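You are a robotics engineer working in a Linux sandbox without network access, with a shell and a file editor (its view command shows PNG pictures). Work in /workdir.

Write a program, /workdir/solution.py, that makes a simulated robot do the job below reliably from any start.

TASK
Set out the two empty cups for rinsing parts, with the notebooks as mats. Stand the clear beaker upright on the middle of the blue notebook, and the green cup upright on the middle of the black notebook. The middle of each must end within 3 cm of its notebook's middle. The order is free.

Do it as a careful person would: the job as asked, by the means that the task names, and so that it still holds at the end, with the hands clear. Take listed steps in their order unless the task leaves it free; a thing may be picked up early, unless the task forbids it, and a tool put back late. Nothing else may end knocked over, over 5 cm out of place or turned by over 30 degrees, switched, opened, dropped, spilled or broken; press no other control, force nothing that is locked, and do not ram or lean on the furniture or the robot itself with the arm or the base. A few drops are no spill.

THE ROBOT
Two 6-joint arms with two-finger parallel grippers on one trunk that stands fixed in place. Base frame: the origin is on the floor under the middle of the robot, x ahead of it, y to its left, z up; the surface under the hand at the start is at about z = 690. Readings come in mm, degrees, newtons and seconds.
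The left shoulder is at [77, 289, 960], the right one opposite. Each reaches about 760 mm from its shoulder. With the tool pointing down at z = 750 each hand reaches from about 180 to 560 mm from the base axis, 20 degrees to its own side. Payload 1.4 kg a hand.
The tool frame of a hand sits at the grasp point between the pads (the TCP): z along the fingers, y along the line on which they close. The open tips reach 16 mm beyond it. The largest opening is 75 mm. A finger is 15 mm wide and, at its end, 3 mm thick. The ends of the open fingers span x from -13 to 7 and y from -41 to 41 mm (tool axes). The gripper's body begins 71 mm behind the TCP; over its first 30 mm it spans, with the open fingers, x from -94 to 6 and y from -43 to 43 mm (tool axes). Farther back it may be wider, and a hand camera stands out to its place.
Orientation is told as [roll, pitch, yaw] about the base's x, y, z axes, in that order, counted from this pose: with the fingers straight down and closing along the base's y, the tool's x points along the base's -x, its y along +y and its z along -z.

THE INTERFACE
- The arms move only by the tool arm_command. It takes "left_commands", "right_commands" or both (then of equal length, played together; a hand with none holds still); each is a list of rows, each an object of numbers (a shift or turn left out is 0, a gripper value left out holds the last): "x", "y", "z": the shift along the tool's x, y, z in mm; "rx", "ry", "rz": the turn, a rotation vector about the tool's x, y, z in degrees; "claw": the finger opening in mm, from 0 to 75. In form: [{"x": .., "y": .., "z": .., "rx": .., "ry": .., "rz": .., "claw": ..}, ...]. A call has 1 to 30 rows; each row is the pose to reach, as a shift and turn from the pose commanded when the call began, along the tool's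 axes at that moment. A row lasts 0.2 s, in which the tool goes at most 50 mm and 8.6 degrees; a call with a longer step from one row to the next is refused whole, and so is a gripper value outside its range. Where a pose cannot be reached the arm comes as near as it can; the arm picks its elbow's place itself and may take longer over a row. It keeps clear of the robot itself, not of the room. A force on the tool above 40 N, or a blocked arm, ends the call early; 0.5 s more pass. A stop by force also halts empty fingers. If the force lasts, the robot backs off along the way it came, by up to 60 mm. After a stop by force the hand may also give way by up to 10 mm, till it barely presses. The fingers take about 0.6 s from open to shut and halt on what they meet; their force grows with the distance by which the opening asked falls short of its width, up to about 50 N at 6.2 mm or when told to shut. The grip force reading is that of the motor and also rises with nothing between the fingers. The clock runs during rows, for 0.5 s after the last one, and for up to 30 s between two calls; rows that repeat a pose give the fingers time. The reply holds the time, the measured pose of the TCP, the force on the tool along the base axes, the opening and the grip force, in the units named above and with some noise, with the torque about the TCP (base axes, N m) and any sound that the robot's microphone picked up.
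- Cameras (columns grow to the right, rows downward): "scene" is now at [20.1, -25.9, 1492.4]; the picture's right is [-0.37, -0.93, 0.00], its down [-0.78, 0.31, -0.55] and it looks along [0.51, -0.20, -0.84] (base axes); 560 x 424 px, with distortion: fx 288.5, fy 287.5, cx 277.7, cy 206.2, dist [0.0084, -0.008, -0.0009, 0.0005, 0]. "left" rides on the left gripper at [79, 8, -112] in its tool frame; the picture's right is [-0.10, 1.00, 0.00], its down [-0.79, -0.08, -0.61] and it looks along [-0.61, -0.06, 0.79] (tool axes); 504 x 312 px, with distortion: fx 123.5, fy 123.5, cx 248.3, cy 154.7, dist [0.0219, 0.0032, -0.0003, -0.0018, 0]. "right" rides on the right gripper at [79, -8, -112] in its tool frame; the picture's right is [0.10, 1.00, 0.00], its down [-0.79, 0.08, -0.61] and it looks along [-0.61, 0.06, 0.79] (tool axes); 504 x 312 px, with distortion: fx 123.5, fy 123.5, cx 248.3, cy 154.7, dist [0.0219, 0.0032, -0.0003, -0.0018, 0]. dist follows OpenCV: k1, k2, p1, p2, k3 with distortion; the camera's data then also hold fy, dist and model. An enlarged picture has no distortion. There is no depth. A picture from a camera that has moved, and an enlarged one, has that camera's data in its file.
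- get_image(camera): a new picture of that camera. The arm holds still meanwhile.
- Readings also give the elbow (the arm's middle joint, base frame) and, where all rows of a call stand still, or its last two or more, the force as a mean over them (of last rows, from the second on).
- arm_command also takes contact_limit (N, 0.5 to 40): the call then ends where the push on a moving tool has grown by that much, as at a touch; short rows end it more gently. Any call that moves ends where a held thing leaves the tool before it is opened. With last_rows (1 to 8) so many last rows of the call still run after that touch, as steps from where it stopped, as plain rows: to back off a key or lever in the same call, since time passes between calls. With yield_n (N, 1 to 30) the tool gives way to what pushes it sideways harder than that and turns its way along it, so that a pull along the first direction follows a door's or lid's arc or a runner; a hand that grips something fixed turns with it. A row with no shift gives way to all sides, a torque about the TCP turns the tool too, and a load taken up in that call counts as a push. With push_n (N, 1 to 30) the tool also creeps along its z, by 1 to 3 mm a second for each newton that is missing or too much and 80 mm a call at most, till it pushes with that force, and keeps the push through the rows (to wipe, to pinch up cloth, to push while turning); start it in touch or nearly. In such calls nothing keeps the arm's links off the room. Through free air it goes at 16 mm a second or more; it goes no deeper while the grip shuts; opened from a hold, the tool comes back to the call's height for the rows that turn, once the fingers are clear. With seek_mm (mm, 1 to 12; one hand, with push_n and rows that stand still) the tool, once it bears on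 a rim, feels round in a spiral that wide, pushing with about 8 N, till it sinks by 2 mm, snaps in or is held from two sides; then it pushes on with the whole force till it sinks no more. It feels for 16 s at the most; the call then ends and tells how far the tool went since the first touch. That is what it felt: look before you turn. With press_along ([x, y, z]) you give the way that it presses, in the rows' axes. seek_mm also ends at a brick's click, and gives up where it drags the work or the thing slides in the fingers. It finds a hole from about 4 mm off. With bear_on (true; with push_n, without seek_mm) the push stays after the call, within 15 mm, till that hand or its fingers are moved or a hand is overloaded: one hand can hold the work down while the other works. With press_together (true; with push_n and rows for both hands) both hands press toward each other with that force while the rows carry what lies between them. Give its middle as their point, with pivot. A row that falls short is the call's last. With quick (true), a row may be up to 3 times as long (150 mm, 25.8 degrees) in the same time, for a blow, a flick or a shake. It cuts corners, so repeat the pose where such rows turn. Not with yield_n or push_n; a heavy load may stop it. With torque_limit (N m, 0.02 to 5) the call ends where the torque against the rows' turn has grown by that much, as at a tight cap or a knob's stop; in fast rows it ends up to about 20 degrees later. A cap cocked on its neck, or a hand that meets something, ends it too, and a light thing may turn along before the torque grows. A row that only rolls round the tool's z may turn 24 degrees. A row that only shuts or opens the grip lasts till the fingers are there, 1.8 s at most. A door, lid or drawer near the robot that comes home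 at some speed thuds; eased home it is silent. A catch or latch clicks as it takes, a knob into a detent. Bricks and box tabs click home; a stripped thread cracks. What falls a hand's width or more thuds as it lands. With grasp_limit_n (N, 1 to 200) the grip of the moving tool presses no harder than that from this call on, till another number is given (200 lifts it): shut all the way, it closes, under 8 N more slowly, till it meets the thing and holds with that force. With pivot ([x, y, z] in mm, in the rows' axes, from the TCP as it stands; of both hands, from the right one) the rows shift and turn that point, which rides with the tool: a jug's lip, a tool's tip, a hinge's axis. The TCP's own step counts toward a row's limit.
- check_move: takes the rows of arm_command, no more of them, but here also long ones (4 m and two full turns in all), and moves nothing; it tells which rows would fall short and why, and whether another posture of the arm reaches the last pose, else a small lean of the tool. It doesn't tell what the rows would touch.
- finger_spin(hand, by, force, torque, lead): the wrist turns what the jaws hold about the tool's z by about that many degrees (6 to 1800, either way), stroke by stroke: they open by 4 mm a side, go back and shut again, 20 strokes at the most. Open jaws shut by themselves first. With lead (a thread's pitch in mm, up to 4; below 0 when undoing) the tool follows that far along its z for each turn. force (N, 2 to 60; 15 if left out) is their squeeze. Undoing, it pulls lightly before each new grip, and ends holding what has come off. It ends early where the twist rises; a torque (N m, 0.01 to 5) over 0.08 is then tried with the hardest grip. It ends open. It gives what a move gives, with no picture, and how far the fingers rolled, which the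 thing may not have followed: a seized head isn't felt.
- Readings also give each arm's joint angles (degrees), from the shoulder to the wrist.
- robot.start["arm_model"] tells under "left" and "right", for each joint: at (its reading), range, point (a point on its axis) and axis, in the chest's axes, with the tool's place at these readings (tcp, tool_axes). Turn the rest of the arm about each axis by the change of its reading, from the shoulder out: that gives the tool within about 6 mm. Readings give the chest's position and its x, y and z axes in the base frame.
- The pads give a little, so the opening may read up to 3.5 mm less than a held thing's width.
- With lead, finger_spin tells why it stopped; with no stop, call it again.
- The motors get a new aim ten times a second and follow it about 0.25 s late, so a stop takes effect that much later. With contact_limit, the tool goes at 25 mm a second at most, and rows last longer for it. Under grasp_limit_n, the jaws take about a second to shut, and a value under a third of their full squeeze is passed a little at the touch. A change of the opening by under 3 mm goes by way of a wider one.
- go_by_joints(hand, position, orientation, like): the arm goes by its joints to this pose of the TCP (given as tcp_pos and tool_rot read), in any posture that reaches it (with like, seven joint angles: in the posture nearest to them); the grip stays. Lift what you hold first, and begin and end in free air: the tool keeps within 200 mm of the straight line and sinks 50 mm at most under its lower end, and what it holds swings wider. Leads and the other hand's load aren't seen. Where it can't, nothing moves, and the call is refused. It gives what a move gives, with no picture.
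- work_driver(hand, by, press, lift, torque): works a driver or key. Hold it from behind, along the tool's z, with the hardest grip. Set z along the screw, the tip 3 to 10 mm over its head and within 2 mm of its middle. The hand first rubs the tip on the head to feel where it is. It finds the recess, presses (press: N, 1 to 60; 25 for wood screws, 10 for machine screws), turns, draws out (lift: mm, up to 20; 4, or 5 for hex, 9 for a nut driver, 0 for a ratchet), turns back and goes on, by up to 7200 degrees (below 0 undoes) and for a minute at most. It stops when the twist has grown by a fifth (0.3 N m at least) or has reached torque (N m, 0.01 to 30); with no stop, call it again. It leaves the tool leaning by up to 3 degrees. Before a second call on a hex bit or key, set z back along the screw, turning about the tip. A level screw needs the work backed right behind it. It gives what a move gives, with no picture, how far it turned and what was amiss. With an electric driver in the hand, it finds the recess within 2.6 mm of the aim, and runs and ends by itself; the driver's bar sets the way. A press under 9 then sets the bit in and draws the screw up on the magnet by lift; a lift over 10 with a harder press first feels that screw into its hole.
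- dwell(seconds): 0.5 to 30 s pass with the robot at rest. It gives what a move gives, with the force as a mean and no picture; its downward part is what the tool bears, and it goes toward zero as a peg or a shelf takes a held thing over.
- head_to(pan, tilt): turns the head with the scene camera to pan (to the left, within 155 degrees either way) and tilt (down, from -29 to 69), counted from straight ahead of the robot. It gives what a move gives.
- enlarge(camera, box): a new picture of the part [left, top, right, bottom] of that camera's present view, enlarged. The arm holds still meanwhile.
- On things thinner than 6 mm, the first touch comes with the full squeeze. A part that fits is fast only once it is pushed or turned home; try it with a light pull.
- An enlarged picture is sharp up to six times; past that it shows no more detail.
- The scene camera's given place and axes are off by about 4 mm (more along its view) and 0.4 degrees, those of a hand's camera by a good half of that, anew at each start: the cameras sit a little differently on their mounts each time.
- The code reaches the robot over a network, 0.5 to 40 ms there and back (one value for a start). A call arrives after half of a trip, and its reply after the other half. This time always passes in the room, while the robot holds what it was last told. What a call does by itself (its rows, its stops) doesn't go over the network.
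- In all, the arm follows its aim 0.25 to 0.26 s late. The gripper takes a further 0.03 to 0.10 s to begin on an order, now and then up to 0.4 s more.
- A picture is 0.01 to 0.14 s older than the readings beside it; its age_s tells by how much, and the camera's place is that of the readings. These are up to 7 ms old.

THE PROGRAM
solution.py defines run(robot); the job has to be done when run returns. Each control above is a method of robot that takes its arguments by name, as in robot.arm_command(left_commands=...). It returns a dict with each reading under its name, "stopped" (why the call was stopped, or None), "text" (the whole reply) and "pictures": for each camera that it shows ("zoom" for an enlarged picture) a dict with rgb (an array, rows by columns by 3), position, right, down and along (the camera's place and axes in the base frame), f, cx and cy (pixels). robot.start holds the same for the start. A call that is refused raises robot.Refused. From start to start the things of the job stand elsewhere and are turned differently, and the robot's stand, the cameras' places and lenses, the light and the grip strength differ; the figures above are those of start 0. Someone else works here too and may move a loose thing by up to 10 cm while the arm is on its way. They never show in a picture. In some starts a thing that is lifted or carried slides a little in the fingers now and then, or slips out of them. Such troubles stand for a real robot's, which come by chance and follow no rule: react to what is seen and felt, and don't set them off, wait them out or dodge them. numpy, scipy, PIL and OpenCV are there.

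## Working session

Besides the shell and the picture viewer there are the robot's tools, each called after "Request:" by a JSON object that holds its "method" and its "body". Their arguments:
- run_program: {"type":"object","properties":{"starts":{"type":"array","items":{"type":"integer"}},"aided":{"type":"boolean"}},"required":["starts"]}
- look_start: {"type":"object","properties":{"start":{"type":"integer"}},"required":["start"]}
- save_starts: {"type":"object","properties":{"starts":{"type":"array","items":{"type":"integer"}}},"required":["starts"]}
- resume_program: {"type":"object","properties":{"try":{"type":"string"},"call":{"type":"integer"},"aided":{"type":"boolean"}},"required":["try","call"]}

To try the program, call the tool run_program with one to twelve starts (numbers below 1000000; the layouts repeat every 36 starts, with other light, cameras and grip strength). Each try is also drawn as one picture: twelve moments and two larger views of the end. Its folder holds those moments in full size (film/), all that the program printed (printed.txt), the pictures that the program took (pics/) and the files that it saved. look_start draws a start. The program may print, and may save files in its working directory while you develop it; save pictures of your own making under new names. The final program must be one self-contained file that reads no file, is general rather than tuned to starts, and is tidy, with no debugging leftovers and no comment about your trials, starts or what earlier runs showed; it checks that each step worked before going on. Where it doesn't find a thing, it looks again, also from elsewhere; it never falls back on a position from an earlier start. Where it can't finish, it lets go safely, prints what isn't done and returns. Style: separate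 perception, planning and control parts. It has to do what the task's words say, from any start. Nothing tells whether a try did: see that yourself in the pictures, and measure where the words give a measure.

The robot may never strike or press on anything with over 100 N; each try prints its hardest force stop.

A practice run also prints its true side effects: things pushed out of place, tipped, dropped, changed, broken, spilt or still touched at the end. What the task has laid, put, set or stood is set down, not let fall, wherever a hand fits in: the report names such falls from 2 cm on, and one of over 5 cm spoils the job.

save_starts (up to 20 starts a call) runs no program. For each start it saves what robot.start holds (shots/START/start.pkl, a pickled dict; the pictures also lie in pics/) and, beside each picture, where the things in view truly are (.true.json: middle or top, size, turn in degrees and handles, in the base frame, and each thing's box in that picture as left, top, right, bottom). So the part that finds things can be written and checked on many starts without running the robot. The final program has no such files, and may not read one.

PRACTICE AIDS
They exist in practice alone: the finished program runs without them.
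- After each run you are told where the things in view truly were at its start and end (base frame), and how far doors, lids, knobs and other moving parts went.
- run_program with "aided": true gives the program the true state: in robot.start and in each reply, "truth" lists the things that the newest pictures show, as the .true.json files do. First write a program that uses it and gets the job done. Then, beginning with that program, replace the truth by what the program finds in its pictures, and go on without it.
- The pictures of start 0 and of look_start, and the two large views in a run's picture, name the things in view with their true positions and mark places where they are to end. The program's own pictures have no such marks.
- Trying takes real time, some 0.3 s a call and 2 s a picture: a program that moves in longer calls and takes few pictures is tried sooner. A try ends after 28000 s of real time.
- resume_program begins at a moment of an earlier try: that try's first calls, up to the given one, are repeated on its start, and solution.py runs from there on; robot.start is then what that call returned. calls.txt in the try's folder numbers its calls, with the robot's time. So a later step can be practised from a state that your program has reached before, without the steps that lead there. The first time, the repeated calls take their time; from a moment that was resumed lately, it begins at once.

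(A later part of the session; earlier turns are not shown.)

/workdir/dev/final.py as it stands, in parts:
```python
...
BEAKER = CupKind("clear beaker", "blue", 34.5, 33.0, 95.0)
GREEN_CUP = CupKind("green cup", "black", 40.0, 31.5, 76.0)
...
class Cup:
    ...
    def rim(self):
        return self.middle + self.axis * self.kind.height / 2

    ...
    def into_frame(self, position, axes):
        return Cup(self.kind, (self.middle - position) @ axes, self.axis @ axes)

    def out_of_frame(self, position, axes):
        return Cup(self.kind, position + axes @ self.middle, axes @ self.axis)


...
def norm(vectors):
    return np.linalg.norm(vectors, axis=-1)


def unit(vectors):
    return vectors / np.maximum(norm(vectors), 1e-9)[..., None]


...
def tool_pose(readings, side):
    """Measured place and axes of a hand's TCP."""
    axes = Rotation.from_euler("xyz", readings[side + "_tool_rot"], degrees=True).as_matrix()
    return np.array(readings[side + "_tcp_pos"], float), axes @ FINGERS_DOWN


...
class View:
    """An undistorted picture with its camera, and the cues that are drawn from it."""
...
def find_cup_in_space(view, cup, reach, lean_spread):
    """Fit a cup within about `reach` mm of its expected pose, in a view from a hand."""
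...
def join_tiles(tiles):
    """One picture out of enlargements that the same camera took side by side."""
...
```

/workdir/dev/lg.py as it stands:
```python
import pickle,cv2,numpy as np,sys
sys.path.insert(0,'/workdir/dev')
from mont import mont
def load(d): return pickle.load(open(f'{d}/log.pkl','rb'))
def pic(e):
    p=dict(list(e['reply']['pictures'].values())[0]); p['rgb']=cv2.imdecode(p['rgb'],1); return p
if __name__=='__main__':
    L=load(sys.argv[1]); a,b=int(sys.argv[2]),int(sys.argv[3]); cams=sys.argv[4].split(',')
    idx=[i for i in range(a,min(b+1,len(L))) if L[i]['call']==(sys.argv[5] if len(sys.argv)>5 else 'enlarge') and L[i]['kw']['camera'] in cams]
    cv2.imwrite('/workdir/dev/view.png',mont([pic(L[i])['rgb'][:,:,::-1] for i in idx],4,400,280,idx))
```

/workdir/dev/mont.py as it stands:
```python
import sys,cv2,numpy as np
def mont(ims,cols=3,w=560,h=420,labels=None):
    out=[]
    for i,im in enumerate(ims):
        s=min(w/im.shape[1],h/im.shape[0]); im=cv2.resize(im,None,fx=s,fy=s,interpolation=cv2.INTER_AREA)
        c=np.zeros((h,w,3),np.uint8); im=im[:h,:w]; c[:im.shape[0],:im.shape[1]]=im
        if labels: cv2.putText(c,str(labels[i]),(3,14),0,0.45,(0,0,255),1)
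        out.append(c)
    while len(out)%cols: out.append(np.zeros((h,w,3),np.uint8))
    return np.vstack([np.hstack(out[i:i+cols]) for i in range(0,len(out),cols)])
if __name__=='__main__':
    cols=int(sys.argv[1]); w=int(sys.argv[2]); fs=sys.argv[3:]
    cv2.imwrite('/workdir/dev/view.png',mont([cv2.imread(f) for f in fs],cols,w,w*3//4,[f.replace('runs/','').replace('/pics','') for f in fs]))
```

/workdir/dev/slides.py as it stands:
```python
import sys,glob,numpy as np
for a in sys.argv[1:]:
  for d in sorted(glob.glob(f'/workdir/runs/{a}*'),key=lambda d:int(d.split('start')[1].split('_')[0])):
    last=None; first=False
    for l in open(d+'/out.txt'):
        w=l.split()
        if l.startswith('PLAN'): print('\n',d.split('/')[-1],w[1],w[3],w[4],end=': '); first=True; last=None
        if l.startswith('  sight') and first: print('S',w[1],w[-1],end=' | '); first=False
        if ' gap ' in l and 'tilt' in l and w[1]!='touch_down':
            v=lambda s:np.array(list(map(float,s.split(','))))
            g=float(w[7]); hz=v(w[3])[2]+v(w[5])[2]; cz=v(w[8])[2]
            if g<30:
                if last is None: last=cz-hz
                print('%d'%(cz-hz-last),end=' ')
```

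Request:
{"method": "run_program", "body": {"starts": [30,35,22,24,25,26,27,28,31,32,33,34], "aided": true}}

```text
start 30: the program ran to its end; ended at 130 s after 134 calls; force stops 0; side effects: none; picture: runs/009_start30/film.png
truly, at the start (base frame, mm): lab beaker middle [410.0, -176.0, 737.0], turned 138.0 degrees; log book middle [777.0, -338.0, 696.0], turned 173.0 degrees; scrap cup middle [419.0, 38.0, 728.0], turned -78.0 degrees; notebook middle [680.0, -20.0, 696.0], turned 178.0 degrees; rinse bottle cap middle [500.0, -526.0, 819.0], turned -90.0 degrees; rinse bottle middle [500.0, -526.0, 758.0], turned -90.0 degrees
truly, at the end (base frame, mm): lab beaker middle [771.0, -332.0, 750.0], turned 121.0 degrees; log book middle [777.0, -338.0, 696.0], turned 173.0 degrees; scrap cup middle [684.0, -10.0, 741.0], turned -112.0 degrees; notebook middle [680.0, -20.0, 696.0], turned 178.0 degrees; rinse bottle cap middle [500.0, -526.0, 819.0], turned -90.0 degrees; rinse bottle middle [500.0, -526.0, 758.0], turned -90.0 degrees; teaching panel stop button middle [556.0, 620.0, 772.0], slid to 0.0 (shut 0.0, open 5.0); teaching panel middle [497.0, 722.0, 730.0], turned -86.0 degrees
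truly, parts that move: teaching panel stop button slides from 0 (shut) to 5 (open) mm: 0 at the start, 0 to 0 on the way, 0 at the end; spare teaching panel stop button slides from 0 (shut) to 5 (open) mm: 0 at the start, 0 to 0 on the way, 0 at the end

start 35: the program ran to its end; ended at 115 s after 116 calls; force stops 0; side effects: none; picture: runs/009_start35/film.png
truly, at the start (base frame, mm): lab beaker middle [477.0, -209.0, 737.0], turned 12.0 degrees; log book middle [617.0, -359.0, 696.0], turned 89.0 degrees; scrap cup middle [409.0, -52.0, 728.0], turned -77.0 degrees; notebook middle [726.0, -95.0, 696.0], turned -84.0 degrees; rinse bottle cap middle [500.0, -595.0, 819.0], turned -90.0 degrees
truly, at the end (base frame, mm): lab beaker middle [612.0, -345.0, 750.0], turned 3.0 degrees; log book middle [617.0, -359.0, 696.0], turned 89.0 degrees; scrap cup middle [726.0, -98.0, 741.0], turned -134.0 degrees; notebook middle [726.0, -95.0, 696.0], turned -84.0 degrees; rinse bottle cap middle [500.0, -595.0, 819.0], turned -90.0 degrees; rinse bottle middle [500.0, -595.0, 758.0], turned -90.0 degrees; teaching panel stop button middle [557.0, 620.0, 772.0], slid to 0.0 (shut 0.0, open 5.0); teaching panel middle [497.0, 722.0, 730.0], turned -86.0 degrees
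truly, parts that move: teaching panel stop button slides from 0 (shut) to 5 (open) mm: 0 at the start, 0 to 0 on the way, 0 at the end; spare teaching panel stop button slides from 0 (shut) to 5 (open) mm: 0 at the start, 0 to 0 on the way, 0 at the end

start 22: the program ran to its end; ended at 113 s after 118 calls; force stops 0; side effects: none; picture: runs/009_start22/film.png
truly, at the start (base frame, mm): lab beaker middle [354.0, -139.0, 737.0], turned -109.0 degrees; log book middle [576.0, -231.0, 696.0], turned 179.0 degrees; scrap cup middle [343.0, 25.0, 728.0], turned -36.0 degrees; notebook middle [636.0, 25.0, 696.0], turned 151.0 degrees; rinse bottle cap middle [400.0, -479.0, 819.0], turned -90.0 degrees; rinse bottle middle [400.0, -479.0, 758.0], turned -90.0 degrees
truly, at the end (base frame, mm): lab beaker middle [568.0, -229.0, 750.0], turned -135.0 degrees; log book middle [576.0, -231.0, 696.0], turned 179.0 degrees; scrap cup middle [637.0, 30.0, 741.0], turned 7.0 degrees; notebook middle [636.0, 25.0, 696.0], turned 151.0 degrees; rinse bottle cap middle [400.0, -479.0, 819.0], turned -90.0 degrees; rinse bottle middle [400.0, -479.0, 758.0], turned -90.0 degrees; teaching panel middle [397.0, 822.0, 730.0], turned -86.0 degrees
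truly, parts that move: teaching panel stop button slides from 0 (shut) to 5 (open) mm: 0 at the start, 0 to 0 on the way, 0 at the end; spare teaching panel stop button slides from 0 (shut) to 5 (open) mm: 0 at the start, 0 to 0 on the way, 0 at the end

start 24: the program ran to its end; ended at 120 s after 121 calls; force stops 0; side effects: none; picture: runs/009_start24/film.png
truly, at the start (base frame, mm): lab beaker middle [382.0, 78.0, 737.0], turned -51.0 degrees; log book middle [565.0, -51.0, 696.0], turned 23.0 degrees; scrap cup middle [482.0, 363.0, 728.0], turned 57.0 degrees; notebook middle [676.0, 183.0, 696.0], turned -95.0 degrees; rinse bottle cap middle [450.0, -230.0, 819.0], turned -90.0 degrees; rinse bottle middle [450.0, -230.0, 758.0], turned -90.0 degrees
truly, at the end (base frame, mm): lab beaker middle [566.0, -42.0, 750.0], turned -79.0 degrees; log book middle [565.0, -51.0, 696.0], turned 23.0 degrees; scrap cup middle [685.0, 184.0, 741.0], turned 64.0 degrees; notebook middle [676.0, 183.0, 696.0], turned -95.0 degrees; teaching panel stop button middle [507.0, 670.0, 772.0], slid to 0.0 (shut 0.0, open 5.0); rinse bottle cap middle [450.0, -230.0, 819.0], turned -90.0 degrees; rinse bottle middle [450.0, -230.0, 758.0], turned -90.0 degrees; teaching panel middle [447.0, 772.0, 730.0], turned -86.0 degrees
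truly, parts that move: teaching panel stop button slides from 0 (shut) to 5 (open) mm: 0 at the start, 0 to 0 on the way, 0 at the end; spare teaching panel stop button slides from 0 (shut) to 5 (open) mm: 0 at the start, 0 to 0 on the way, 0 at the end; robot stop box button slides from 0 (shut) to 5 (open) mm: 0 at the start, 0 to 0 on the way, 0 at the end

start 25: the program ran to its end; ended at 109 s after 117 calls; force stops 0; side effects: none; picture: runs/009_start25/film.png
truly, at the start (base frame, mm): lab beaker middle [395.0, -1.0, 737.0], turned -107.0 degrees; log book middle [572.0, -129.0, 696.0], turned 152.0 degrees; scrap cup middle [383.0, 236.0, 728.0], turned -77.0 degrees; notebook middle [612.0, 307.0, 696.0], turned -175.0 degrees; rinse bottle cap middle [388.0, -320.0, 819.0], turned -90.0 degrees; rinse bottle middle [388.0, -320.0, 758.0], turned -90.0 degrees
truly, at the end (base frame, mm): lab beaker middle [567.0, -125.0, 750.0], turned -127.0 degrees; log book middle [572.0, -129.0, 696.0], turned 152.0 degrees; scrap cup middle [616.0, 308.0, 741.0], turned -29.0 degrees; notebook middle [612.0, 307.0, 696.0], turned -175.0 degrees; rinse bottle cap middle [388.0, -320.0, 819.0], turned -90.0 degrees; rinse bottle middle [388.0, -320.0, 758.0], turned -90.0 degrees; teaching panel stop button middle [507.0, 720.0, 772.0], slid to 0.0 (shut 0.0, open 5.0); teaching panel middle [447.0, 822.0, 730.0], turned -86.0 degrees
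truly, parts that move: teaching panel stop button slides from 0 (shut) to 5 (open) mm: 0 at the start, 0 to 0 on the way, 0 at the end; spare teaching panel stop button slides from 0 (shut) to 5 (open) mm: 0 at the start, 0 to 0 on the way, 0 at the end

start 26: the program ran to its end; ended at 123 s after 128 calls; force stops 0; side effects: none; picture: runs/009_start26/film.png
truly, at the start (base frame, mm): lab beaker middle [374.0, -204.0, 737.0], turned 115.0 degrees; log book middle [665.0, -192.0, 696.0], turned -34.0 degrees; scrap cup middle [348.0, 168.0, 728.0], turned 2.0 degrees; notebook middle [695.0, 42.0, 696.0], turned 95.0 degrees; rinse bottle cap middle [450.0, -357.0, 819.0], turned -90.0 degrees; rinse bottle middle [450.0, -357.0, 758.0], turned -90.0 degrees
truly, at the end (base frame, mm): lab beaker middle [669.0, -188.0, 750.0], turned 121.0 degrees; log book middle [665.0, -192.0, 696.0], turned -34.0 degrees; scrap cup middle [688.0, 30.0, 741.0], turned -17.0 degrees; notebook middle [695.0, 42.0, 696.0], turned 95.0 degrees; rinse bottle cap middle [450.0, -357.0, 819.0], turned -90.0 degrees; rinse bottle middle [450.0, -357.0, 758.0], turned -90.0 degrees; teaching panel stop button middle [507.0, 620.0, 772.0], slid to 0.0 (shut 0.0, open 5.0); teaching panel middle [447.0, 722.0, 730.0], turned -86.0 degrees
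truly, parts that move: teaching panel stop button slides from 0 (shut) to 5 (open) mm: 0 at the start, 0 to 0 on the way, 0 at the end; spare teaching panel stop button slides from 0 (shut) to 5 (open) mm: 0 at the start, 0 to 0 on the way, 0 at the end

start 27: the program ran to its end; ended at 138 s after 143 calls; force stops 0; side effects: none; picture: runs/009_start27/film.png
truly, at the start (base frame, mm): lab beaker middle [364.0, 27.0, 737.0], turned 128.0 degrees; log book middle [695.0, -107.0, 696.0], turned -115.0 degrees; scrap cup middle [430.0, 262.0, 728.0], turned -126.0 degrees; notebook middle [634.0, 362.0, 696.0], turned 142.0 degrees; rinse bottle cap middle [450.0, -233.0, 819.0], turned -90.0 degrees; rinse bottle middle [450.0, -233.0, 758.0], turned -90.0 degrees
truly, at the end (base frame, mm): lab beaker middle [685.0, -112.0, 750.0], turned 119.0 degrees; log book middle [695.0, -107.0, 696.0], turned -115.0 degrees; scrap cup middle [638.0, 369.0, 741.0], turned -108.0 degrees; notebook middle [634.0, 362.0, 696.0], turned 142.0 degrees; teaching panel stop button middle [506.0, 670.0, 772.0], slid to 0.0 (shut 0.0, open 5.0); rinse bottle cap middle [450.0, -233.0, 819.0], turned -90.0 degrees; rinse bottle middle [450.0, -233.0, 758.0], turned -90.0 degrees; teaching panel middle [447.0, 772.0, 730.0], turned -86.0 degrees
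truly, parts that move: teaching panel stop button slides from 0 (shut) to 5 (open) mm: 0 at the start, 0 to 0 on the way, 0 at the end; spare teaching panel stop button slides from 0 (shut) to 5 (open) mm: 0 at the start, 0 to 0 on the way, 0 at the end; robot stop box button slides from 0 (shut) to 5 (open) mm: 0 at the start, 0 to 0 on the way, 0 at the end

start 28: the program ran to its end; ended at 117 s after 123 calls; force stops 0; side effects: none; picture: runs/009_start28/film.png
truly, at the start (base frame, mm): lab beaker middle [351.0, -118.0, 737.0], turned 82.0 degrees; log book middle [649.0, -151.0, 696.0], turned 131.0 degrees; scrap cup middle [435.0, 66.0, 728.0], turned -49.0 degrees; notebook middle [535.0, 344.0, 696.0], turned 89.0 degrees; rinse bottle cap middle [450.0, -274.0, 819.0], turned -90.0 degrees; rinse bottle middle [450.0, -274.0, 758.0], turned -90.0 degrees
truly, at the end (base frame, mm): lab beaker middle [658.0, -143.0, 750.0], turned 70.0 degrees; log book middle [649.0, -151.0, 696.0], turned 131.0 degrees; scrap cup middle [538.0, 341.0, 741.0], turned 8.0 degrees; notebook middle [535.0, 344.0, 696.0], turned 89.0 degrees; rinse bottle cap middle [450.0, -274.0, 819.0], turned -90.0 degrees; teaching panel stop button middle [507.0, 670.0, 772.0], slid to 0.0 (shut 0.0, open 5.0); rinse bottle middle [450.0, -274.0, 758.0], turned -90.0 degrees; teaching panel middle [447.0, 772.0, 730.0], turned -86.0 degrees
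truly, parts that move: teaching panel stop button slides from 0 (shut) to 5 (open) mm: 0 at the start, 0 to 0 on the way, 0 at the end; spare teaching panel stop button slides from 0 (shut) to 5 (open) mm: 0 at the start, 0 to 0 on the way, 0 at the end

start 31: the program ran to its end; ended at 114 s after 123 calls; force stops 0; side effects: none; picture: runs/009_start31/film.png
truly, at the start (base frame, mm): lab beaker middle [414.0, 82.0, 737.0], turned -125.0 degrees; log book middle [649.0, -24.0, 696.0], turned 113.0 degrees; scrap cup middle [439.0, 283.0, 728.0], turned -97.0 degrees; notebook middle [659.0, 242.0, 696.0], turned -91.0 degrees; rinse bottle cap middle [450.0, -319.0, 819.0], turned -90.0 degrees; rinse bottle middle [450.0, -319.0, 758.0], turned -90.0 degrees
truly, at the end (base frame, mm): lab beaker middle [637.0, -30.0, 750.0], turned -156.0 degrees; log book middle [649.0, -24.0, 696.0], turned 113.0 degrees; scrap cup middle [659.0, 249.0, 741.0], turned -56.0 degrees; notebook middle [659.0, 242.0, 696.0], turned -91.0 degrees; rinse bottle cap middle [450.0, -319.0, 819.0], turned -90.0 degrees; teaching panel stop button middle [507.0, 620.0, 772.0], slid to 0.0 (shut 0.0, open 5.0); rinse bottle middle [450.0, -319.0, 758.0], turned -90.0 degrees; teaching panel middle [447.0, 722.0, 730.0], turned -86.0 degrees
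truly, parts that move: teaching panel stop button slides from 0 (shut) to 5 (open) mm: 0 at the start, 0 to 0 on the way, 0 at the end; spare teaching panel stop button slides from 0 (shut) to 5 (open) mm: 0 at the start, 0 to 0 on the way, 0 at the end; robot stop box button slides from 0 (shut) to 5 (open) mm: 0 at the start, 0 to 0 on the way, 0 at the end

start 32: the program ran to its end; ended at 108 s after 114 calls; force stops 0; side effects: none; picture: runs/009_start32/film.png
truly, at the start (base frame, mm): lab beaker middle [433.0, -110.0, 737.0], turned -30.0 degrees; log book middle [630.0, -189.0, 696.0], turned -102.0 degrees; scrap cup middle [381.0, 251.0, 728.0], turned -124.0 degrees; notebook middle [631.0, 269.0, 696.0], turned 51.0 degrees; rinse bottle cap middle [450.0, -327.0, 819.0], turned -90.0 degrees; rinse bottle middle [450.0, -327.0, 758.0], turned -90.0 degrees
truly, at the end (base frame, mm): lab beaker middle [625.0, -176.0, 750.0], turned -64.0 degrees; log book middle [630.0, -189.0, 696.0], turned -102.0 degrees; scrap cup middle [629.0, 270.0, 741.0], turned -79.0 degrees; notebook middle [631.0, 269.0, 696.0], turned 51.0 degrees; rinse bottle cap middle [450.0, -327.0, 819.0], turned -90.0 degrees; rinse bottle middle [450.0, -327.0, 758.0], turned -90.0 degrees; teaching panel stop button middle [506.0, 670.0, 772.0], slid to 0.0 (shut 0.0, open 5.0); teaching panel middle [447.0, 772.0, 730.0], turned -86.0 degrees
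truly, parts that move: teaching panel stop button slides from 0 (shut) to 5 (open) mm: 0 at the start, 0 to 0 on the way, 0 at the end; spare teaching panel stop button slides from 0 (shut) to 5 (open) mm: 0 at the start, 0 to 0 on the way, 0 at the end

start 33: the program ran to its end; ended at 181 s after 182 calls; force stops 0; side effects: none; picture: runs/009_start33/film.png
truly, at the start (base frame, mm): lab beaker middle [410.0, 51.0, 737.0], turned 164.0 degrees; log book middle [687.0, -110.0, 696.0], turned 91.0 degrees; scrap cup middle [470.0, 275.0, 728.0], turned 128.0 degrees; notebook middle [652.0, 76.0, 696.0], turned 87.0 degrees; rinse bottle cap middle [483.0, -320.0, 819.0], turned -90.0 degrees; rinse bottle middle [483.0, -320.0, 758.0], turned -90.0 degrees
truly, at the end (base frame, mm): lab beaker middle [687.0, -88.0, 750.0], turned -147.0 degrees; log book middle [687.0, -110.0, 696.0], turned 91.0 degrees; scrap cup middle [652.0, 94.0, 741.0], turned 112.0 degrees; notebook middle [652.0, 76.0, 696.0], turned 87.0 degrees; rinse bottle cap middle [483.0, -320.0, 819.0], turned -90.0 degrees; rinse bottle middle [483.0, -320.0, 758.0], turned -90.0 degrees; teaching panel stop button middle [507.0, 720.0, 772.0], slid to 0.0 (shut 0.0, open 5.0); teaching panel middle [447.0, 822.0, 730.0], turned -86.0 degrees
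truly, parts that move: teaching panel stop button slides from 0 (shut) to 5 (open) mm: 0 at the start, 0 to 0 on the way, 0 at the end; spare teaching panel stop button slides from 0 (shut) to 5 (open) mm: 0 at the start, 0 to 0 on the way, 0 at the end

start 34: the program ran to its end; ended at 115 s after 120 calls; force stops 0; side effects: none; picture: runs/009_start34/film.png
truly, at the start (base frame, mm): lab beaker middle [366.0, 146.0, 737.0], turned 32.0 degrees; log book middle [623.0, 56.0, 696.0], turned 109.0 degrees; scrap cup middle [427.0, 410.0, 728.0], turned -92.0 degrees; notebook middle [685.0, 367.0, 696.0], turned -87.0 degrees; rinse bottle cap middle [450.0, -184.0, 819.0], turned -90.0 degrees; rinse bottle middle [450.0, -184.0, 758.0], turned -90.0 degrees
truly, at the end (base frame, mm): lab beaker middle [624.0, 58.0, 750.0], turned 61.0 degrees; log book middle [623.0, 56.0, 696.0], turned 109.0 degrees; scrap cup middle [688.0, 371.0, 741.0], turned -82.0 degrees; notebook middle [685.0, 367.0, 696.0], turned -87.0 degrees; teaching panel stop button middle [507.0, 720.0, 772.0], slid to 0.0 (shut 0.0, open 5.0); rinse bottle cap middle [450.0, -184.0, 819.0], turned -90.0 degrees; rinse bottle middle [450.0, -184.0, 758.0], turned -90.0 degrees; teaching panel middle [447.0, 822.0, 730.0], turned -86.0 degrees
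truly, parts that move: teaching panel stop button slides from 0 (shut) to 5 (open) mm: 0 at the start, 0 to 0 on the way, 0 at the end; spare teaching panel stop button slides from 0 (shut) to 5 (open) mm: 0 at the start, 0 to 0 on the way, 0 at the end; robot stop box button slides from 0 (shut) to 5 (open) mm: 0 at the start, 0 to 0 on the way, 0 at the end
```

```bash
cd /workdir; python3 dev/summ.py 009; python3 dev/slides.py 009 | grep -E " -([5-9]|[0-9][0-9])( |$)"
```

```text
009_start22 miss 8 5 z 750 741 calls 119 | 5 4
    clear beaker right 20 -1 cost 7 : [19 set_j g6.4 t6]
    green cup left 42 1 cost 15 : [73 set_j g5.2 t2]
009_start24 miss 9 9 z 750 741 calls 122 | 7 7
    clear beaker right 28 -1 cost 8 : [20 set_j g7.3 t4]
    green cup left 42 1 cost 14 : [75 set_j g4.9 t2]
009_start25 miss 6 4 z 750 741 calls 118 | 4 6
    clear beaker right 20 -1 cost 7 : [19 set_j g5.8 t6] [20 _hold g6.3 t8] [21 home_ g5.2 t7]
    green cup left 20 1 cost 7 : [70 set_j g4.7 t5]
009_start26 miss 6 14 z 750 741 calls 129 | 6 15
    clear beaker right 35 1 cost 13 : [19 set_j g6.2 t1]
    green cup left 54 -1 cost 26 : [77 set_j g6.2 t0]
009_start27 miss 11 8 z 750 741 calls 144 | 10 7
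    clear beaker right 48 1 cost 23 : [19 set_j g7.4 t4]
    green cup left 28 1 cost 8 : <<green cup: it is not where it was seen>>
    green cup left 28 1 cost 9 : [97 set_j g5.0 t4]
009_start28 miss 12 4 z 750 741 calls 124 | 16 6
    clear beaker right 35 1 cost 14 : [19 set_j g7.8 t1] [47 touch g7.4 t2]
    green cup left 20 1 cost 9 : [76 set_j g4.9 t4]
009_start30 miss 8 11 z 750 741 calls 135 | 7 10
    clear beaker right 54 1 cost 45 : [20 set_j g9.9 t1] [34 _hold g9.7 t4] [61 touch g9.7 t7]
    green cup right 54 -1 cost 23 : [82 set_j g7.0 t1] [89 _hold g6.1 t5] [103 _hold g5.8 t8] [117 touch g5.2 t12]
009_start31 miss 13 7 z 750 741 calls 124 | 13 8
    clear beaker right 42 -1 cost 16 : [20 set_j g6.6 t2]
    green cup left 28 1 cost 8 : [77 set_j g4.2 t6]
009_start32 miss 14 2 z 750 741 calls 115 | 13 3
    clear beaker right 28 -1 cost 8 : [19 set_j g6.0 t4]
    green cup left 28 1 cost 8 : [68 set_j g4.4 t5]
009_start33 miss 22 18 z 750 741 calls 183 | 19 17
    clear beaker right 48 1 cost 19 : [20 set_j g8.6 t3] [21 _hold g6.2 t7] [56 touch g6.2 t10]
    clear beaker right 48 1 cost 10 : [76 set_j g10.3 t2] [77 _hold g10.0 t3] [85 home_ g5.9 t15] [91 _hold g5.4 t13]
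    green cup left 42 1 cost 14 : <<green cup: it is not where it was seen>>
    green cup left 42 1 cost 16 : [136 set_j g5.7 t1] [144 _hold g5.4 t2]
009_start34 miss 2 5 z 750 741 calls 121 | 3 6
    clear beaker left 35 1 cost 14 : [19 set_j g6.0 t2]
    green cup left 42 1 cost 14 : [73 set_j g5.7 t1]
009_start35 miss 15 3 z 750 741 calls 117 | 11 2
    clear beaker right 28 1 cost 7 : [19 set_j g5.7 t5]
    green cup right 54 -1 cost 28 : [70 set_j g5.6 t4] [84 _hold g5.1 t7]
 009_start25 clear right 20: S 1,18,4 0.88 | 0 -3 -9 -9 -10 -8 -8 
```

```bash
cd /workdir; cat runs/009_start33/out.txt | cut -c1-110 | grep -v ^update | awk '!/touch_down/ || (++n%3==0)'; python3 dev/lg.py runs/009_start33 12 100 right
```

```text
survey 11 c:405,42,737/0,0 g:467,263,728/0,0 blue:680,-120 black:648,65 bot:478,-330
PLAN clear beaker right 48 1 cost 19
  sight 2,13,2 lean 0,-2 q 0.82
   15 home_in aim 384,77,814 lag 3,0,6 gap 50.0 410,51,737 tilt 0
  sight -1,1,-1 lean 0,-2 q 0.85
   18 home_in aim 382,81,771 lag 1,-2,3 gap 50.0 410,51,737 tilt 0
   19 home_in aim 384,82,773 lag 0,-3,2 gap 50.0 410,51,737 tilt 0
   20 set_jaws aim 384,82,773 lag 2,0,4 gap 8.6 413,55,739 tilt 3
   21 _hold_at aim 386,82,802 lag -6,-7,-15 gap 6.2 412,51,749 tilt 7
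   22 home_in aim 392,90,814 lag -6,-8,-16 gap 6.2 417,58,759 tilt 7
  sight 2,1,8 lean -6,-5 q 0.65
   28 _hold_at aim 370,74,798 lag -4,-6,-12 gap 6.2 397,44,747 tilt 7
   29 home_in aim 375,80,808 lag -6,-8,-16 gap 6.2 400,47,753 tilt 7
   30 _hold_at aim 464,25,811 lag -7,-2,-4 gap 6.2 484,-2,770 tilt 8
   31 home_in aim 471,27,813 lag -6,-1,-3 gap 6.2 492,1,772 tilt 9
  sight -1,1,6 lean -9,-5 q 0.70
   37 _hold_at aim 561,-23,811 lag -6,1,-2 gap 6.2 575,-51,772 tilt 8
  sight 1,2,5 lean -7,-1 q 0.66
   43 _hold_at aim 657,-73,811 lag -6,1,-1 gap 6.2 667,-102,772 tilt 9
  sight 1,-2,6 lean -6,-2 q 0.63
   51 touch_down aim 657,-73,799 lag -7,0,-3 gap 6.2 665,-104,759 tilt 8
   54 touch_down aim 657,-73,787 lag -4,2,5 gap 6.2 669,-103,755 tilt 9
   57 touch_down aim 657,-73,789 lag 1,3,4 gap 6.2 674,-101,755 tilt 10
   58 set_jaws aim 657,-73,789 lag 1,4,5 gap 50.2 676,-91,750 tilt 0
   59 <lambda> aim 657,-73,844 lag -3,2,-13 gap 50.2 675,-92,750 tilt 0
survey 68 c:669,-103,750/0,0 g:467,263,728/0,0 blue:682,-120 black:648,65 bot:478,-330
PLAN clear beaker right 48 1 cost 10
  sight 5,16,1 lean -1,-2 q 0.95
   72 home_in aim 665,-57,823 lag 2,-1,10 gap 50.2 675,-92,750 tilt 0
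  sight -1,0,0 lean -1,-2 q 0.86
   75 home_in aim 664,-56,779 lag 3,-2,11 gap 50.2 675,-92,750 tilt 0
   76 set_jaws aim 664,-56,779 lag 3,0,8 gap 10.3 676,-91,752 tilt 2
   77 _hold_at aim 667,-56,813 lag -7,-5,-23 gap 10.0 665,-95,752 tilt 3
   78 home_in aim 674,-51,833 lag -5,-4,-10 gap 10.0 677,-90,786 tilt 2
  sight -2,1,7 lean -2,0 q 0.54
   84 _hold_at aim 676,-74,813 lag -8,-2,-15 gap 10.0 678,-107,761 tilt 2
   85 home_in aim 685,-73,825 lag -4,1,2 gap 5.9 706,-98,792 tilt 15
  sight 3,-2,1 lean -14,-5 q 0.64
   91 _hold_at aim 652,-80,813 lag -6,-3,-16 gap 5.4 669,-111,761 tilt 13
   92 home_in aim 658,-77,826 lag -7,-3,-15 gap 5.4 676,-108,775 tilt 13
   95 touch_down aim 658,-77,814 lag -5,-2,-2 gap 5.4 678,-107,777 tilt 14
   98 touch_down aim 658,-77,802 lag -3,-1,2 gap 5.4 681,-106,770 tilt 15
   101 touch_down aim 658,-77,790 lag -3,-1,2 gap 5.4 681,-106,757 tilt 14
   104 touch_down aim 658,-77,789 lag 0,0,4 gap 5.4 684,-105,758 tilt 15
   105 set_jaws aim 658,-77,789 lag 1,1,5 gap 50.5 687,-94,754 tilt 6
   106 <lambda> aim 658,-77,844 lag -4,-1,-15 gap 50.5 687,-88,750 tilt 0
survey 115 c:680,-101,750/0,0 g:467,263,728/0,0 blue:682,-120 black:648,65 bot:478,-330
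PLAN green cup left 42 1 cost 14
  sight -32,-14,-33 lean -4,-9 q 0.25
green cup: it is not where it was seen
   119 <lambda> aim 472,298,873 lag -3,0,-8 gap 50.0 449,326,728 tilt 0
survey 128 c:680,-101,750/0,0 g:446,315,728/0,0 blue:682,-120 black:648,65 bot:478,-330
PLAN green cup left 42 1 cost 16
  sight 6,14,9 lean -1,0 q 0.93
   132 home_in aim 451,363,803 lag -1,-1,3 gap 50.0 449,326,728 tilt 0
  sight -1,3,0 lean -1,0 q 0.93
   135 home_in aim 453,368,759 lag 2,0,3 gap 50.0 449,326,728 tilt 0
   136 set_jaws aim 453,368,759 lag 2,1,4 gap 5.7 455,330,728 tilt 1
   137 _hold_at aim 455,368,787 lag -7,-2,-7 gap 5.7 447,328,746 tilt 2
   138 home_in aim 461,370,791 lag -4,-1,-5 gap 5.7 457,331,752 tilt 1
  sight 2,4,6 lean -3,2 q 0.73
   144 _hold_at aim 449,366,787 lag -4,-1,-6 gap 5.4 444,327,746 tilt 2
   145 _hold_at aim 520,283,787 lag -2,1,1 gap 5.4 512,253,753 tilt 1
  sight -1,1,6 lean -4,3 q 0.71
   151 _hold_at aim 593,200,800 lag -2,3,1 gap 5.4 580,176,765 tilt 1
  sight 0,-1,6 lean -3,3 q 0.76
   157 _hold_at aim 664,116,800 lag 0,3,3 gap 5.4 649,96,765 tilt 1
  sight -1,1,6 lean -3,2 q 0.74
   165 touch_down aim 664,116,788 lag 0,2,4 gap 5.4 649,96,755 tilt 1
   168 touch_down aim 664,116,776 lag 0,2,3 gap 5.4 648,96,742 tilt 1
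   171 touch_down aim 664,116,775 lag 3,1,4 gap 5.4 652,95,741 tilt 1
   172 set_jaws aim 664,116,775 lag 3,1,5 gap 50.5 652,94,741 tilt 0
   173 <lambda> aim 664,116,830 lag -3,2,-16 gap 50.5 652,94,741 tilt 0
survey 182 c:680,-101,750/0,0 g:645,82,741/0,0 blue:682,-120 black:645,65 bot:478,-330
Done: the clear beaker stands 19 mm from the blue notebook's middle.
Done: the green cup stands 17 mm from the black notebook's middle.
```

View /workdir/dev/view.png

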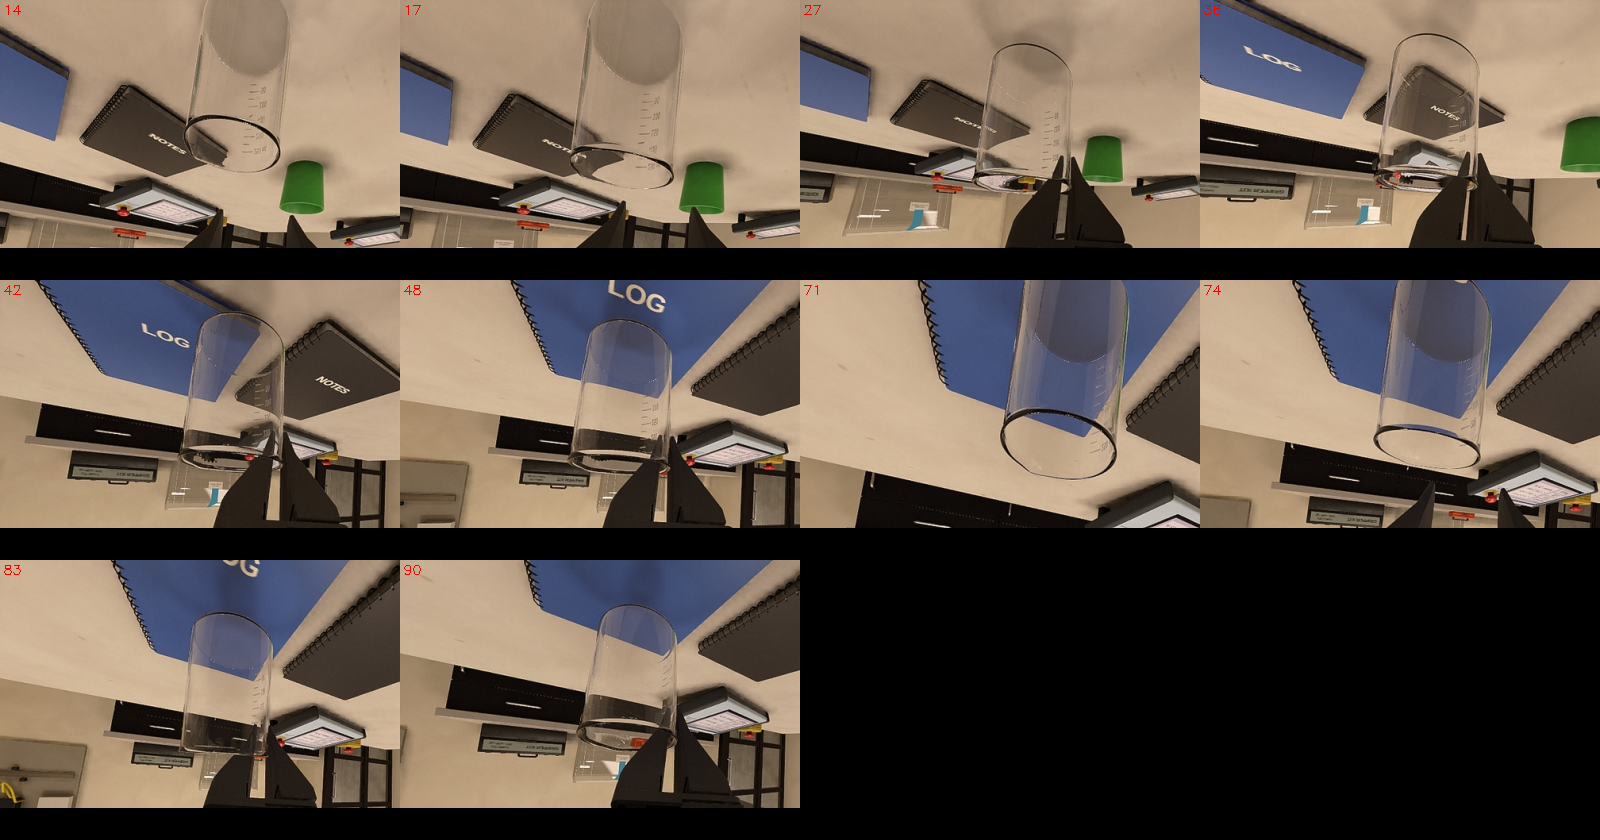

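```bash
cd /workdir; cat > dev/tgrip.py <<'E'
import sys,glob,numpy as np
sys.path.insert(0,'/workdir/dev')
from lg import *
from final import *
from multiprocessing import Pool
N={BEAKER:'lab beaker',GREEN_CUP:'scrap cup'}
def rel(c):
    # TCP in the cup frame (origin rim), relative tilt, side lean
    z=c.axis; x=unit(np.array([0,0,1.])-z*z[2]); x=unit(np.cross([0,1.,0],z)); y=np.cross(z,x)
    return -c.rim@np.array([x,y,z]).T, np.degrees(np.arctan2(-z[0],-z[2])), np.degrees(np.arcsin(z[1]))
def one(d):
    cv2.setNumThreads(1)
    L=load(d); res=[]; done=True
    for i,e in enumerate(L):
        if e['call']=='arm_command':
            side=[k for k in e['kw'] if k.endswith('commands')][0].split('_')[0]; r=e['reply']
            if '_pick' in e['stack']:
                if 'set_jaws' in e['stack']: g0=r[side+'_finger_gap']; done=False
                else: pp,AA=tool_pose(r,side)
        if e['call']=='enlarge' and e['kw']['camera']!='scene':
            p,A=tool_pose(r,side)
            kind=min(N,key=lambda k:norm(np.array(e['truth'][N[k]]['centre'])[:2]-p[:2])); tr=np.array(e['truth'][N[kind]]['centre'],float)
            if '_pick' in e['stack']: lastv=(e,kind,tr)
            elif not done:
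                done=True
                c,q=find_cup_in_space(View(join_tiles([pic(lastv[0])])),Cup(lastv[1],lastv[2]),22,4)
                g=c.into_frame(pp,AA); h,q=find_cup_in_space(View(join_tiles([pic(e)])),g.out_of_frame(p,A),12,8)
                a,b=rel(g),rel(h.into_frame(p,A)); fl=np.sign(a[0][1])
                f=lambda a:'x%5.1f y%5.1f depth%5.1f tilt%3.0f side%3.0f'%(a[0][0],a[0][1]*fl,-a[0][2],a[1],a[2]*fl)
                res.append((kind.name[:1],round(a[1]),f'{d[-11:]:11} {f(a)} gap {g0:4.1f} -> {f(b)} gap {r[side+"_finger_gap"]}'))
    return res
if __name__=='__main__':
    ds=[d for a in sys.argv[1:] for d in sorted(glob.glob(f'/workdir/runs/{a}*'))]
    for k,t,s in sorted(sum(Pool(2).map(one,ds),[])): print(k,s)
E
OMP_NUM_THREADS=1 python3 dev/tgrip.py 007 008 009
```

```text
c 009_start22 x -0.6 y 31.5 depth 20.6 tilt 20 side -1 gap  6.4 -> x -4.6 y 32.8 depth 21.0 tilt 21 side  5 gap 6.4
c /008_start8 x  1.7 y 29.2 depth 16.7 tilt 21 side -1 gap  5.6 -> x -3.9 y 30.9 depth 16.9 tilt 21 side  5 gap 5.6
c /008_start9 x  1.1 y 29.6 depth 18.8 tilt 21 side -1 gap  6.2 -> x -7.4 y 29.3 depth 19.7 tilt 22 side  5 gap 6.2
c 008_start17 x  1.8 y 29.4 depth 20.8 tilt 21 side -1 gap  6.5 -> x -5.0 y 31.9 depth 21.9 tilt 22 side  4 gap 6.5
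c 008_start19 x  0.6 y 29.5 depth 19.9 tilt 21 side -1 gap  7.0 -> x -3.6 y 28.7 depth 23.6 tilt 20 side  3 gap 7.0
c 009_start25 x  1.3 y 31.0 depth 18.0 tilt 21 side -1 gap  5.8 -> x -2.8 y 31.6 depth 13.2 tilt 23 side  4 gap 5.2
c 007_start35 x  1.2 y 31.6 depth 17.3 tilt 28 side -1 gap  6.2 -> x -1.4 y 31.0 depth  9.2 tilt 29 side  2 gap 5.2
c 008_start11 x  2.8 y 30.2 depth 16.7 tilt 28 side -1 gap  6.3 -> x -1.3 y 28.7 depth 15.9 tilt 29 side  2 gap 6.3
c 008_start15 x -0.1 y 30.3 depth 17.8 tilt 28 side -2 gap  5.6 -> x  0.0 y 29.5 depth 18.4 tilt 29 side  4 gap 5.6
c 009_start24 x -2.3 y 28.7 depth 21.8 tilt 28 side -1 gap  7.3 -> x  0.6 y 28.8 depth 21.6 tilt 28 side  4 gap 7.3
c 009_start35 x  2.4 y 31.1 depth 15.9 tilt 28 side -1 gap  5.7 -> x -3.4 y 31.2 depth 16.7 tilt 28 side  4 gap 5.7
c 008_start15 x  0.9 y 30.1 depth 18.7 tilt 29 side -1 gap  6.5 -> x  2.2 y 29.2 depth 18.5 tilt 27 side  3 gap 7.2
c 008_start21 x  2.1 y 31.2 depth 18.3 tilt 29 side -1 gap  6.7 -> x  0.0 y 31.3 depth 19.7 tilt 29 side  3 gap 6.7
c 009_start32 x  2.5 y 31.3 depth 16.1 tilt 29 side -1 gap  6.0 -> x  0.9 y 32.4 depth 18.0 tilt 28 side  3 gap 6.0
c 008_start16 x  1.1 y 31.1 depth 16.1 tilt 35 side -1 gap  6.0 -> x -0.8 y 31.1 depth 17.2 tilt 37 side  0 gap 6.0
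c 009_start26 x  2.9 y 29.8 depth 14.8 tilt 35 side -1 gap  6.2 -> x -0.6 y 31.2 depth 12.9 tilt 37 side  1 gap 6.2
c 009_start28 x  1.5 y 30.9 depth 16.4 tilt 35 side -1 gap  7.8 -> x  1.2 y 30.7 depth 17.6 tilt 36 side  1 gap 7.8
c 008_start10 x  2.4 y 31.0 depth 15.0 tilt 36 side -1 gap  6.0 -> x  4.6 y 32.7 depth 16.2 tilt 35 side  2 gap 6.0
c 008_start20 x  1.2 y 30.9 depth 14.7 tilt 36 side -1 gap  6.5 -> x -1.4 y 29.7 depth 16.1 tilt 34 side  2 gap 6.5
c 009_start34 x  3.8 y 31.5 depth 15.5 tilt 36 side -2 gap  6.0 -> x -0.8 y 33.3 depth 16.7 tilt 35 side  0 gap 6.0
c 008_start18 x  2.6 y 29.6 depth 13.5 tilt 42 side -1 gap  6.7 -> x -3.4 y 30.7 depth 13.1 tilt 42 side  1 gap 6.7
c 008_start14 x  3.0 y 32.2 depth 13.6 tilt 43 side -1 gap  8.2 -> x -4.9 y 32.1 depth 13.1 tilt 42 side -0 gap 8.2
c 009_start31 x  2.3 y 29.6 depth 13.2 tilt 43 side -1 gap  6.6 -> x -6.1 y 33.2 depth 11.6 tilt 44 side  1 gap 6.6
c 009_start27 x  0.5 y 30.1 depth 12.8 tilt 48 side -1 gap  7.4 -> x -3.6 y 36.5 depth  8.1 tilt 46 side  0 gap 7.4
c 009_start33 x  0.9 y 30.7 depth 12.3 tilt 48 side -1 gap  8.6 -> x  0.6 y 32.2 depth 11.0 tilt 39 side  2 gap 6.2
c 009_start33 x  3.1 y 29.9 depth 10.0 tilt 49 side -1 gap 10.3 -> x  4.3 y 30.0 depth 13.3 tilt 46 side  1 gap 10.0
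c /007_start1 x  5.1 y 30.5 depth  7.3 tilt 54 side -1 gap  7.7 -> x -3.4 y 32.0 depth  2.2 tilt 61 side -5 gap 7.7
c 007_start30 x  1.3 y 31.3 depth  8.8 tilt 54 side -1 gap 10.6 -> x  2.2 y 29.4 depth 10.3 tilt 55 side  0 gap 10.6
c 009_start30 x  3.5 y 31.8 depth  7.5 tilt 54 side -1 gap  9.9 -> x  0.4 y 30.2 depth  9.1 tilt 55 side -0 gap 9.9
g 008_start11 x  1.2 y 34.1 depth 18.3 tilt 20 side -6 gap  5.5 -> x -8.2 y 37.1 depth 20.5 tilt 20 side -0 gap 5.4
g 008_start16 x  1.9 y 33.6 depth 17.2 tilt 20 side -6 gap  4.7 -> x -7.0 y 35.9 depth 18.4 tilt 18 side -2 gap 4.7
g 008_start17 x  2.3 y 34.5 depth 17.7 tilt 20 side -7 gap  4.9 -> x -6.2 y 32.8 depth 20.5 tilt 20 side -2 gap 4.9
g 009_start25 x  1.4 y 35.1 depth 18.2 tilt 20 side -7 gap  4.7 -> x -4.4 y 37.0 depth 19.7 tilt 20 side -2 gap 4.7
g 009_start28 x  0.4 y 34.2 depth 20.4 tilt 21 side -6 gap  4.9 -> x -8.8 y 35.3 depth 20.2 tilt 20 side -2 gap 4.9
g 008_start10 x  1.7 y 33.5 depth 15.9 tilt 26 side -6 gap  4.8 -> x -5.8 y 34.0 depth 18.8 tilt 27 side -1 gap 4.8
g /008_start8 x  2.5 y 33.8 depth 16.8 tilt 28 side -7 gap  4.5 -> x -2.6 y 36.4 depth 16.8 tilt 28 side -1 gap 4.5
g /008_start9 x  0.6 y 33.9 depth 18.4 tilt 28 side -7 gap  5.3 -> x -3.0 y 35.3 depth 19.1 tilt 28 side -2 gap 5.3
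g 008_start15 x  2.6 y 36.0 depth 16.6 tilt 28 side -7 gap  4.5 -> x -2.6 y 32.4 depth 15.8 tilt 26 side -1 gap 4.5
g 008_start18 x  2.7 y 33.4 depth 16.0 tilt 28 side -6 gap  4.3 -> x -4.7 y 37.5 depth 14.6 tilt 24 side -2 gap 4.3
g 008_start19 x  2.2 y 33.5 depth 17.3 tilt 28 side -7 gap  5.1 -> x -3.6 y 34.4 depth 17.5 tilt 27 side -2 gap 5.1
g 008_start21 x  0.7 y 34.0 depth 17.1 tilt 28 side -6 gap  4.6 -> x -1.9 y 33.5 depth 17.7 tilt 29 side -3 gap 4.6
g 009_start27 x  2.0 y 33.9 depth 16.6 tilt 28 side -6 gap  5.0 -> x  1.0 y 34.3 depth 18.0 tilt 30 side -3 gap 5.0
g 009_start31 x  2.1 y 34.6 depth 15.8 tilt 28 side -7 gap  4.2 -> x -3.4 y 33.1 depth 14.9 tilt 29 side -1 gap 4.2
g 009_start32 x  3.5 y 34.5 depth 17.3 tilt 28 side -6 gap  4.4 -> x -6.9 y 37.6 depth 16.4 tilt 27 side -1 gap 4.4
g /007_start1 x  1.4 y 35.7 depth 15.1 tilt 35 side -6 gap  5.2 -> x  0.4 y 36.8 depth 15.1 tilt 35 side -3 gap 5.2
g 008_start20 x  2.4 y 35.3 depth 16.2 tilt 35 side -6 gap  5.7 -> x  4.9 y 36.2 depth 16.2 tilt 34 side -3 gap 5.7
g 009_start22 x  2.9 y 34.9 depth 11.7 tilt 42 side -6 gap  5.2 -> x -0.7 y 35.6 depth 13.5 tilt 40 side -3 gap 5.2
g 009_start24 x  2.3 y 34.4 depth 11.8 tilt 42 side -6 gap  4.9 -> x -3.6 y 37.6 depth 12.4 tilt 42 side -5 gap 4.9
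g 009_start33 x  4.3 y 36.3 depth 12.8 tilt 42 side -6 gap  5.7 -> x  1.9 y 32.8 depth 12.2 tilt 40 side -5 gap 5.7
g 009_start34 x  2.2 y 35.7 depth 12.9 tilt 42 side -6 gap  5.7 -> x -1.9 y 38.5 depth 12.3 tilt 40 side -5 gap 5.7
g 008_start14 x  1.5 y 35.8 depth 13.1 tilt 44 side -7 gap  5.1 -> x  4.4 y 36.9 depth 12.5 tilt 41 side -2 gap 5.1
g 007_start35 x  3.6 y 35.6 depth  6.4 tilt 54 side -6 gap  5.3 -> x -3.8 y 38.2 depth  5.0 tilt 56 side -4 gap 5.3
g 009_start26 x  2.5 y 35.2 depth  8.3 tilt 54 side -7 gap  6.2 -> x  0.6 y 39.1 depth  7.7 tilt 57 side -7 gap 6.2
g 009_start35 x  4.4 y 35.4 depth  7.6 tilt 54 side -7 gap  5.6 -> x -2.1 y 37.6 depth  7.9 tilt 54 side -4 gap 5.6
g 007_start30 x  0.3 y 35.7 depth 11.2 tilt 55 side -6 gap  7.2 -> x  0.1 y 34.6 depth  8.6 tilt 57 side -5 gap 7.0
g 009_start30 x  4.9 y 35.6 depth  8.9 tilt 55 side -6 gap  7.0 -> x  1.2 y 34.5 depth  9.1 tilt 56 side -6 gap 7.0
```

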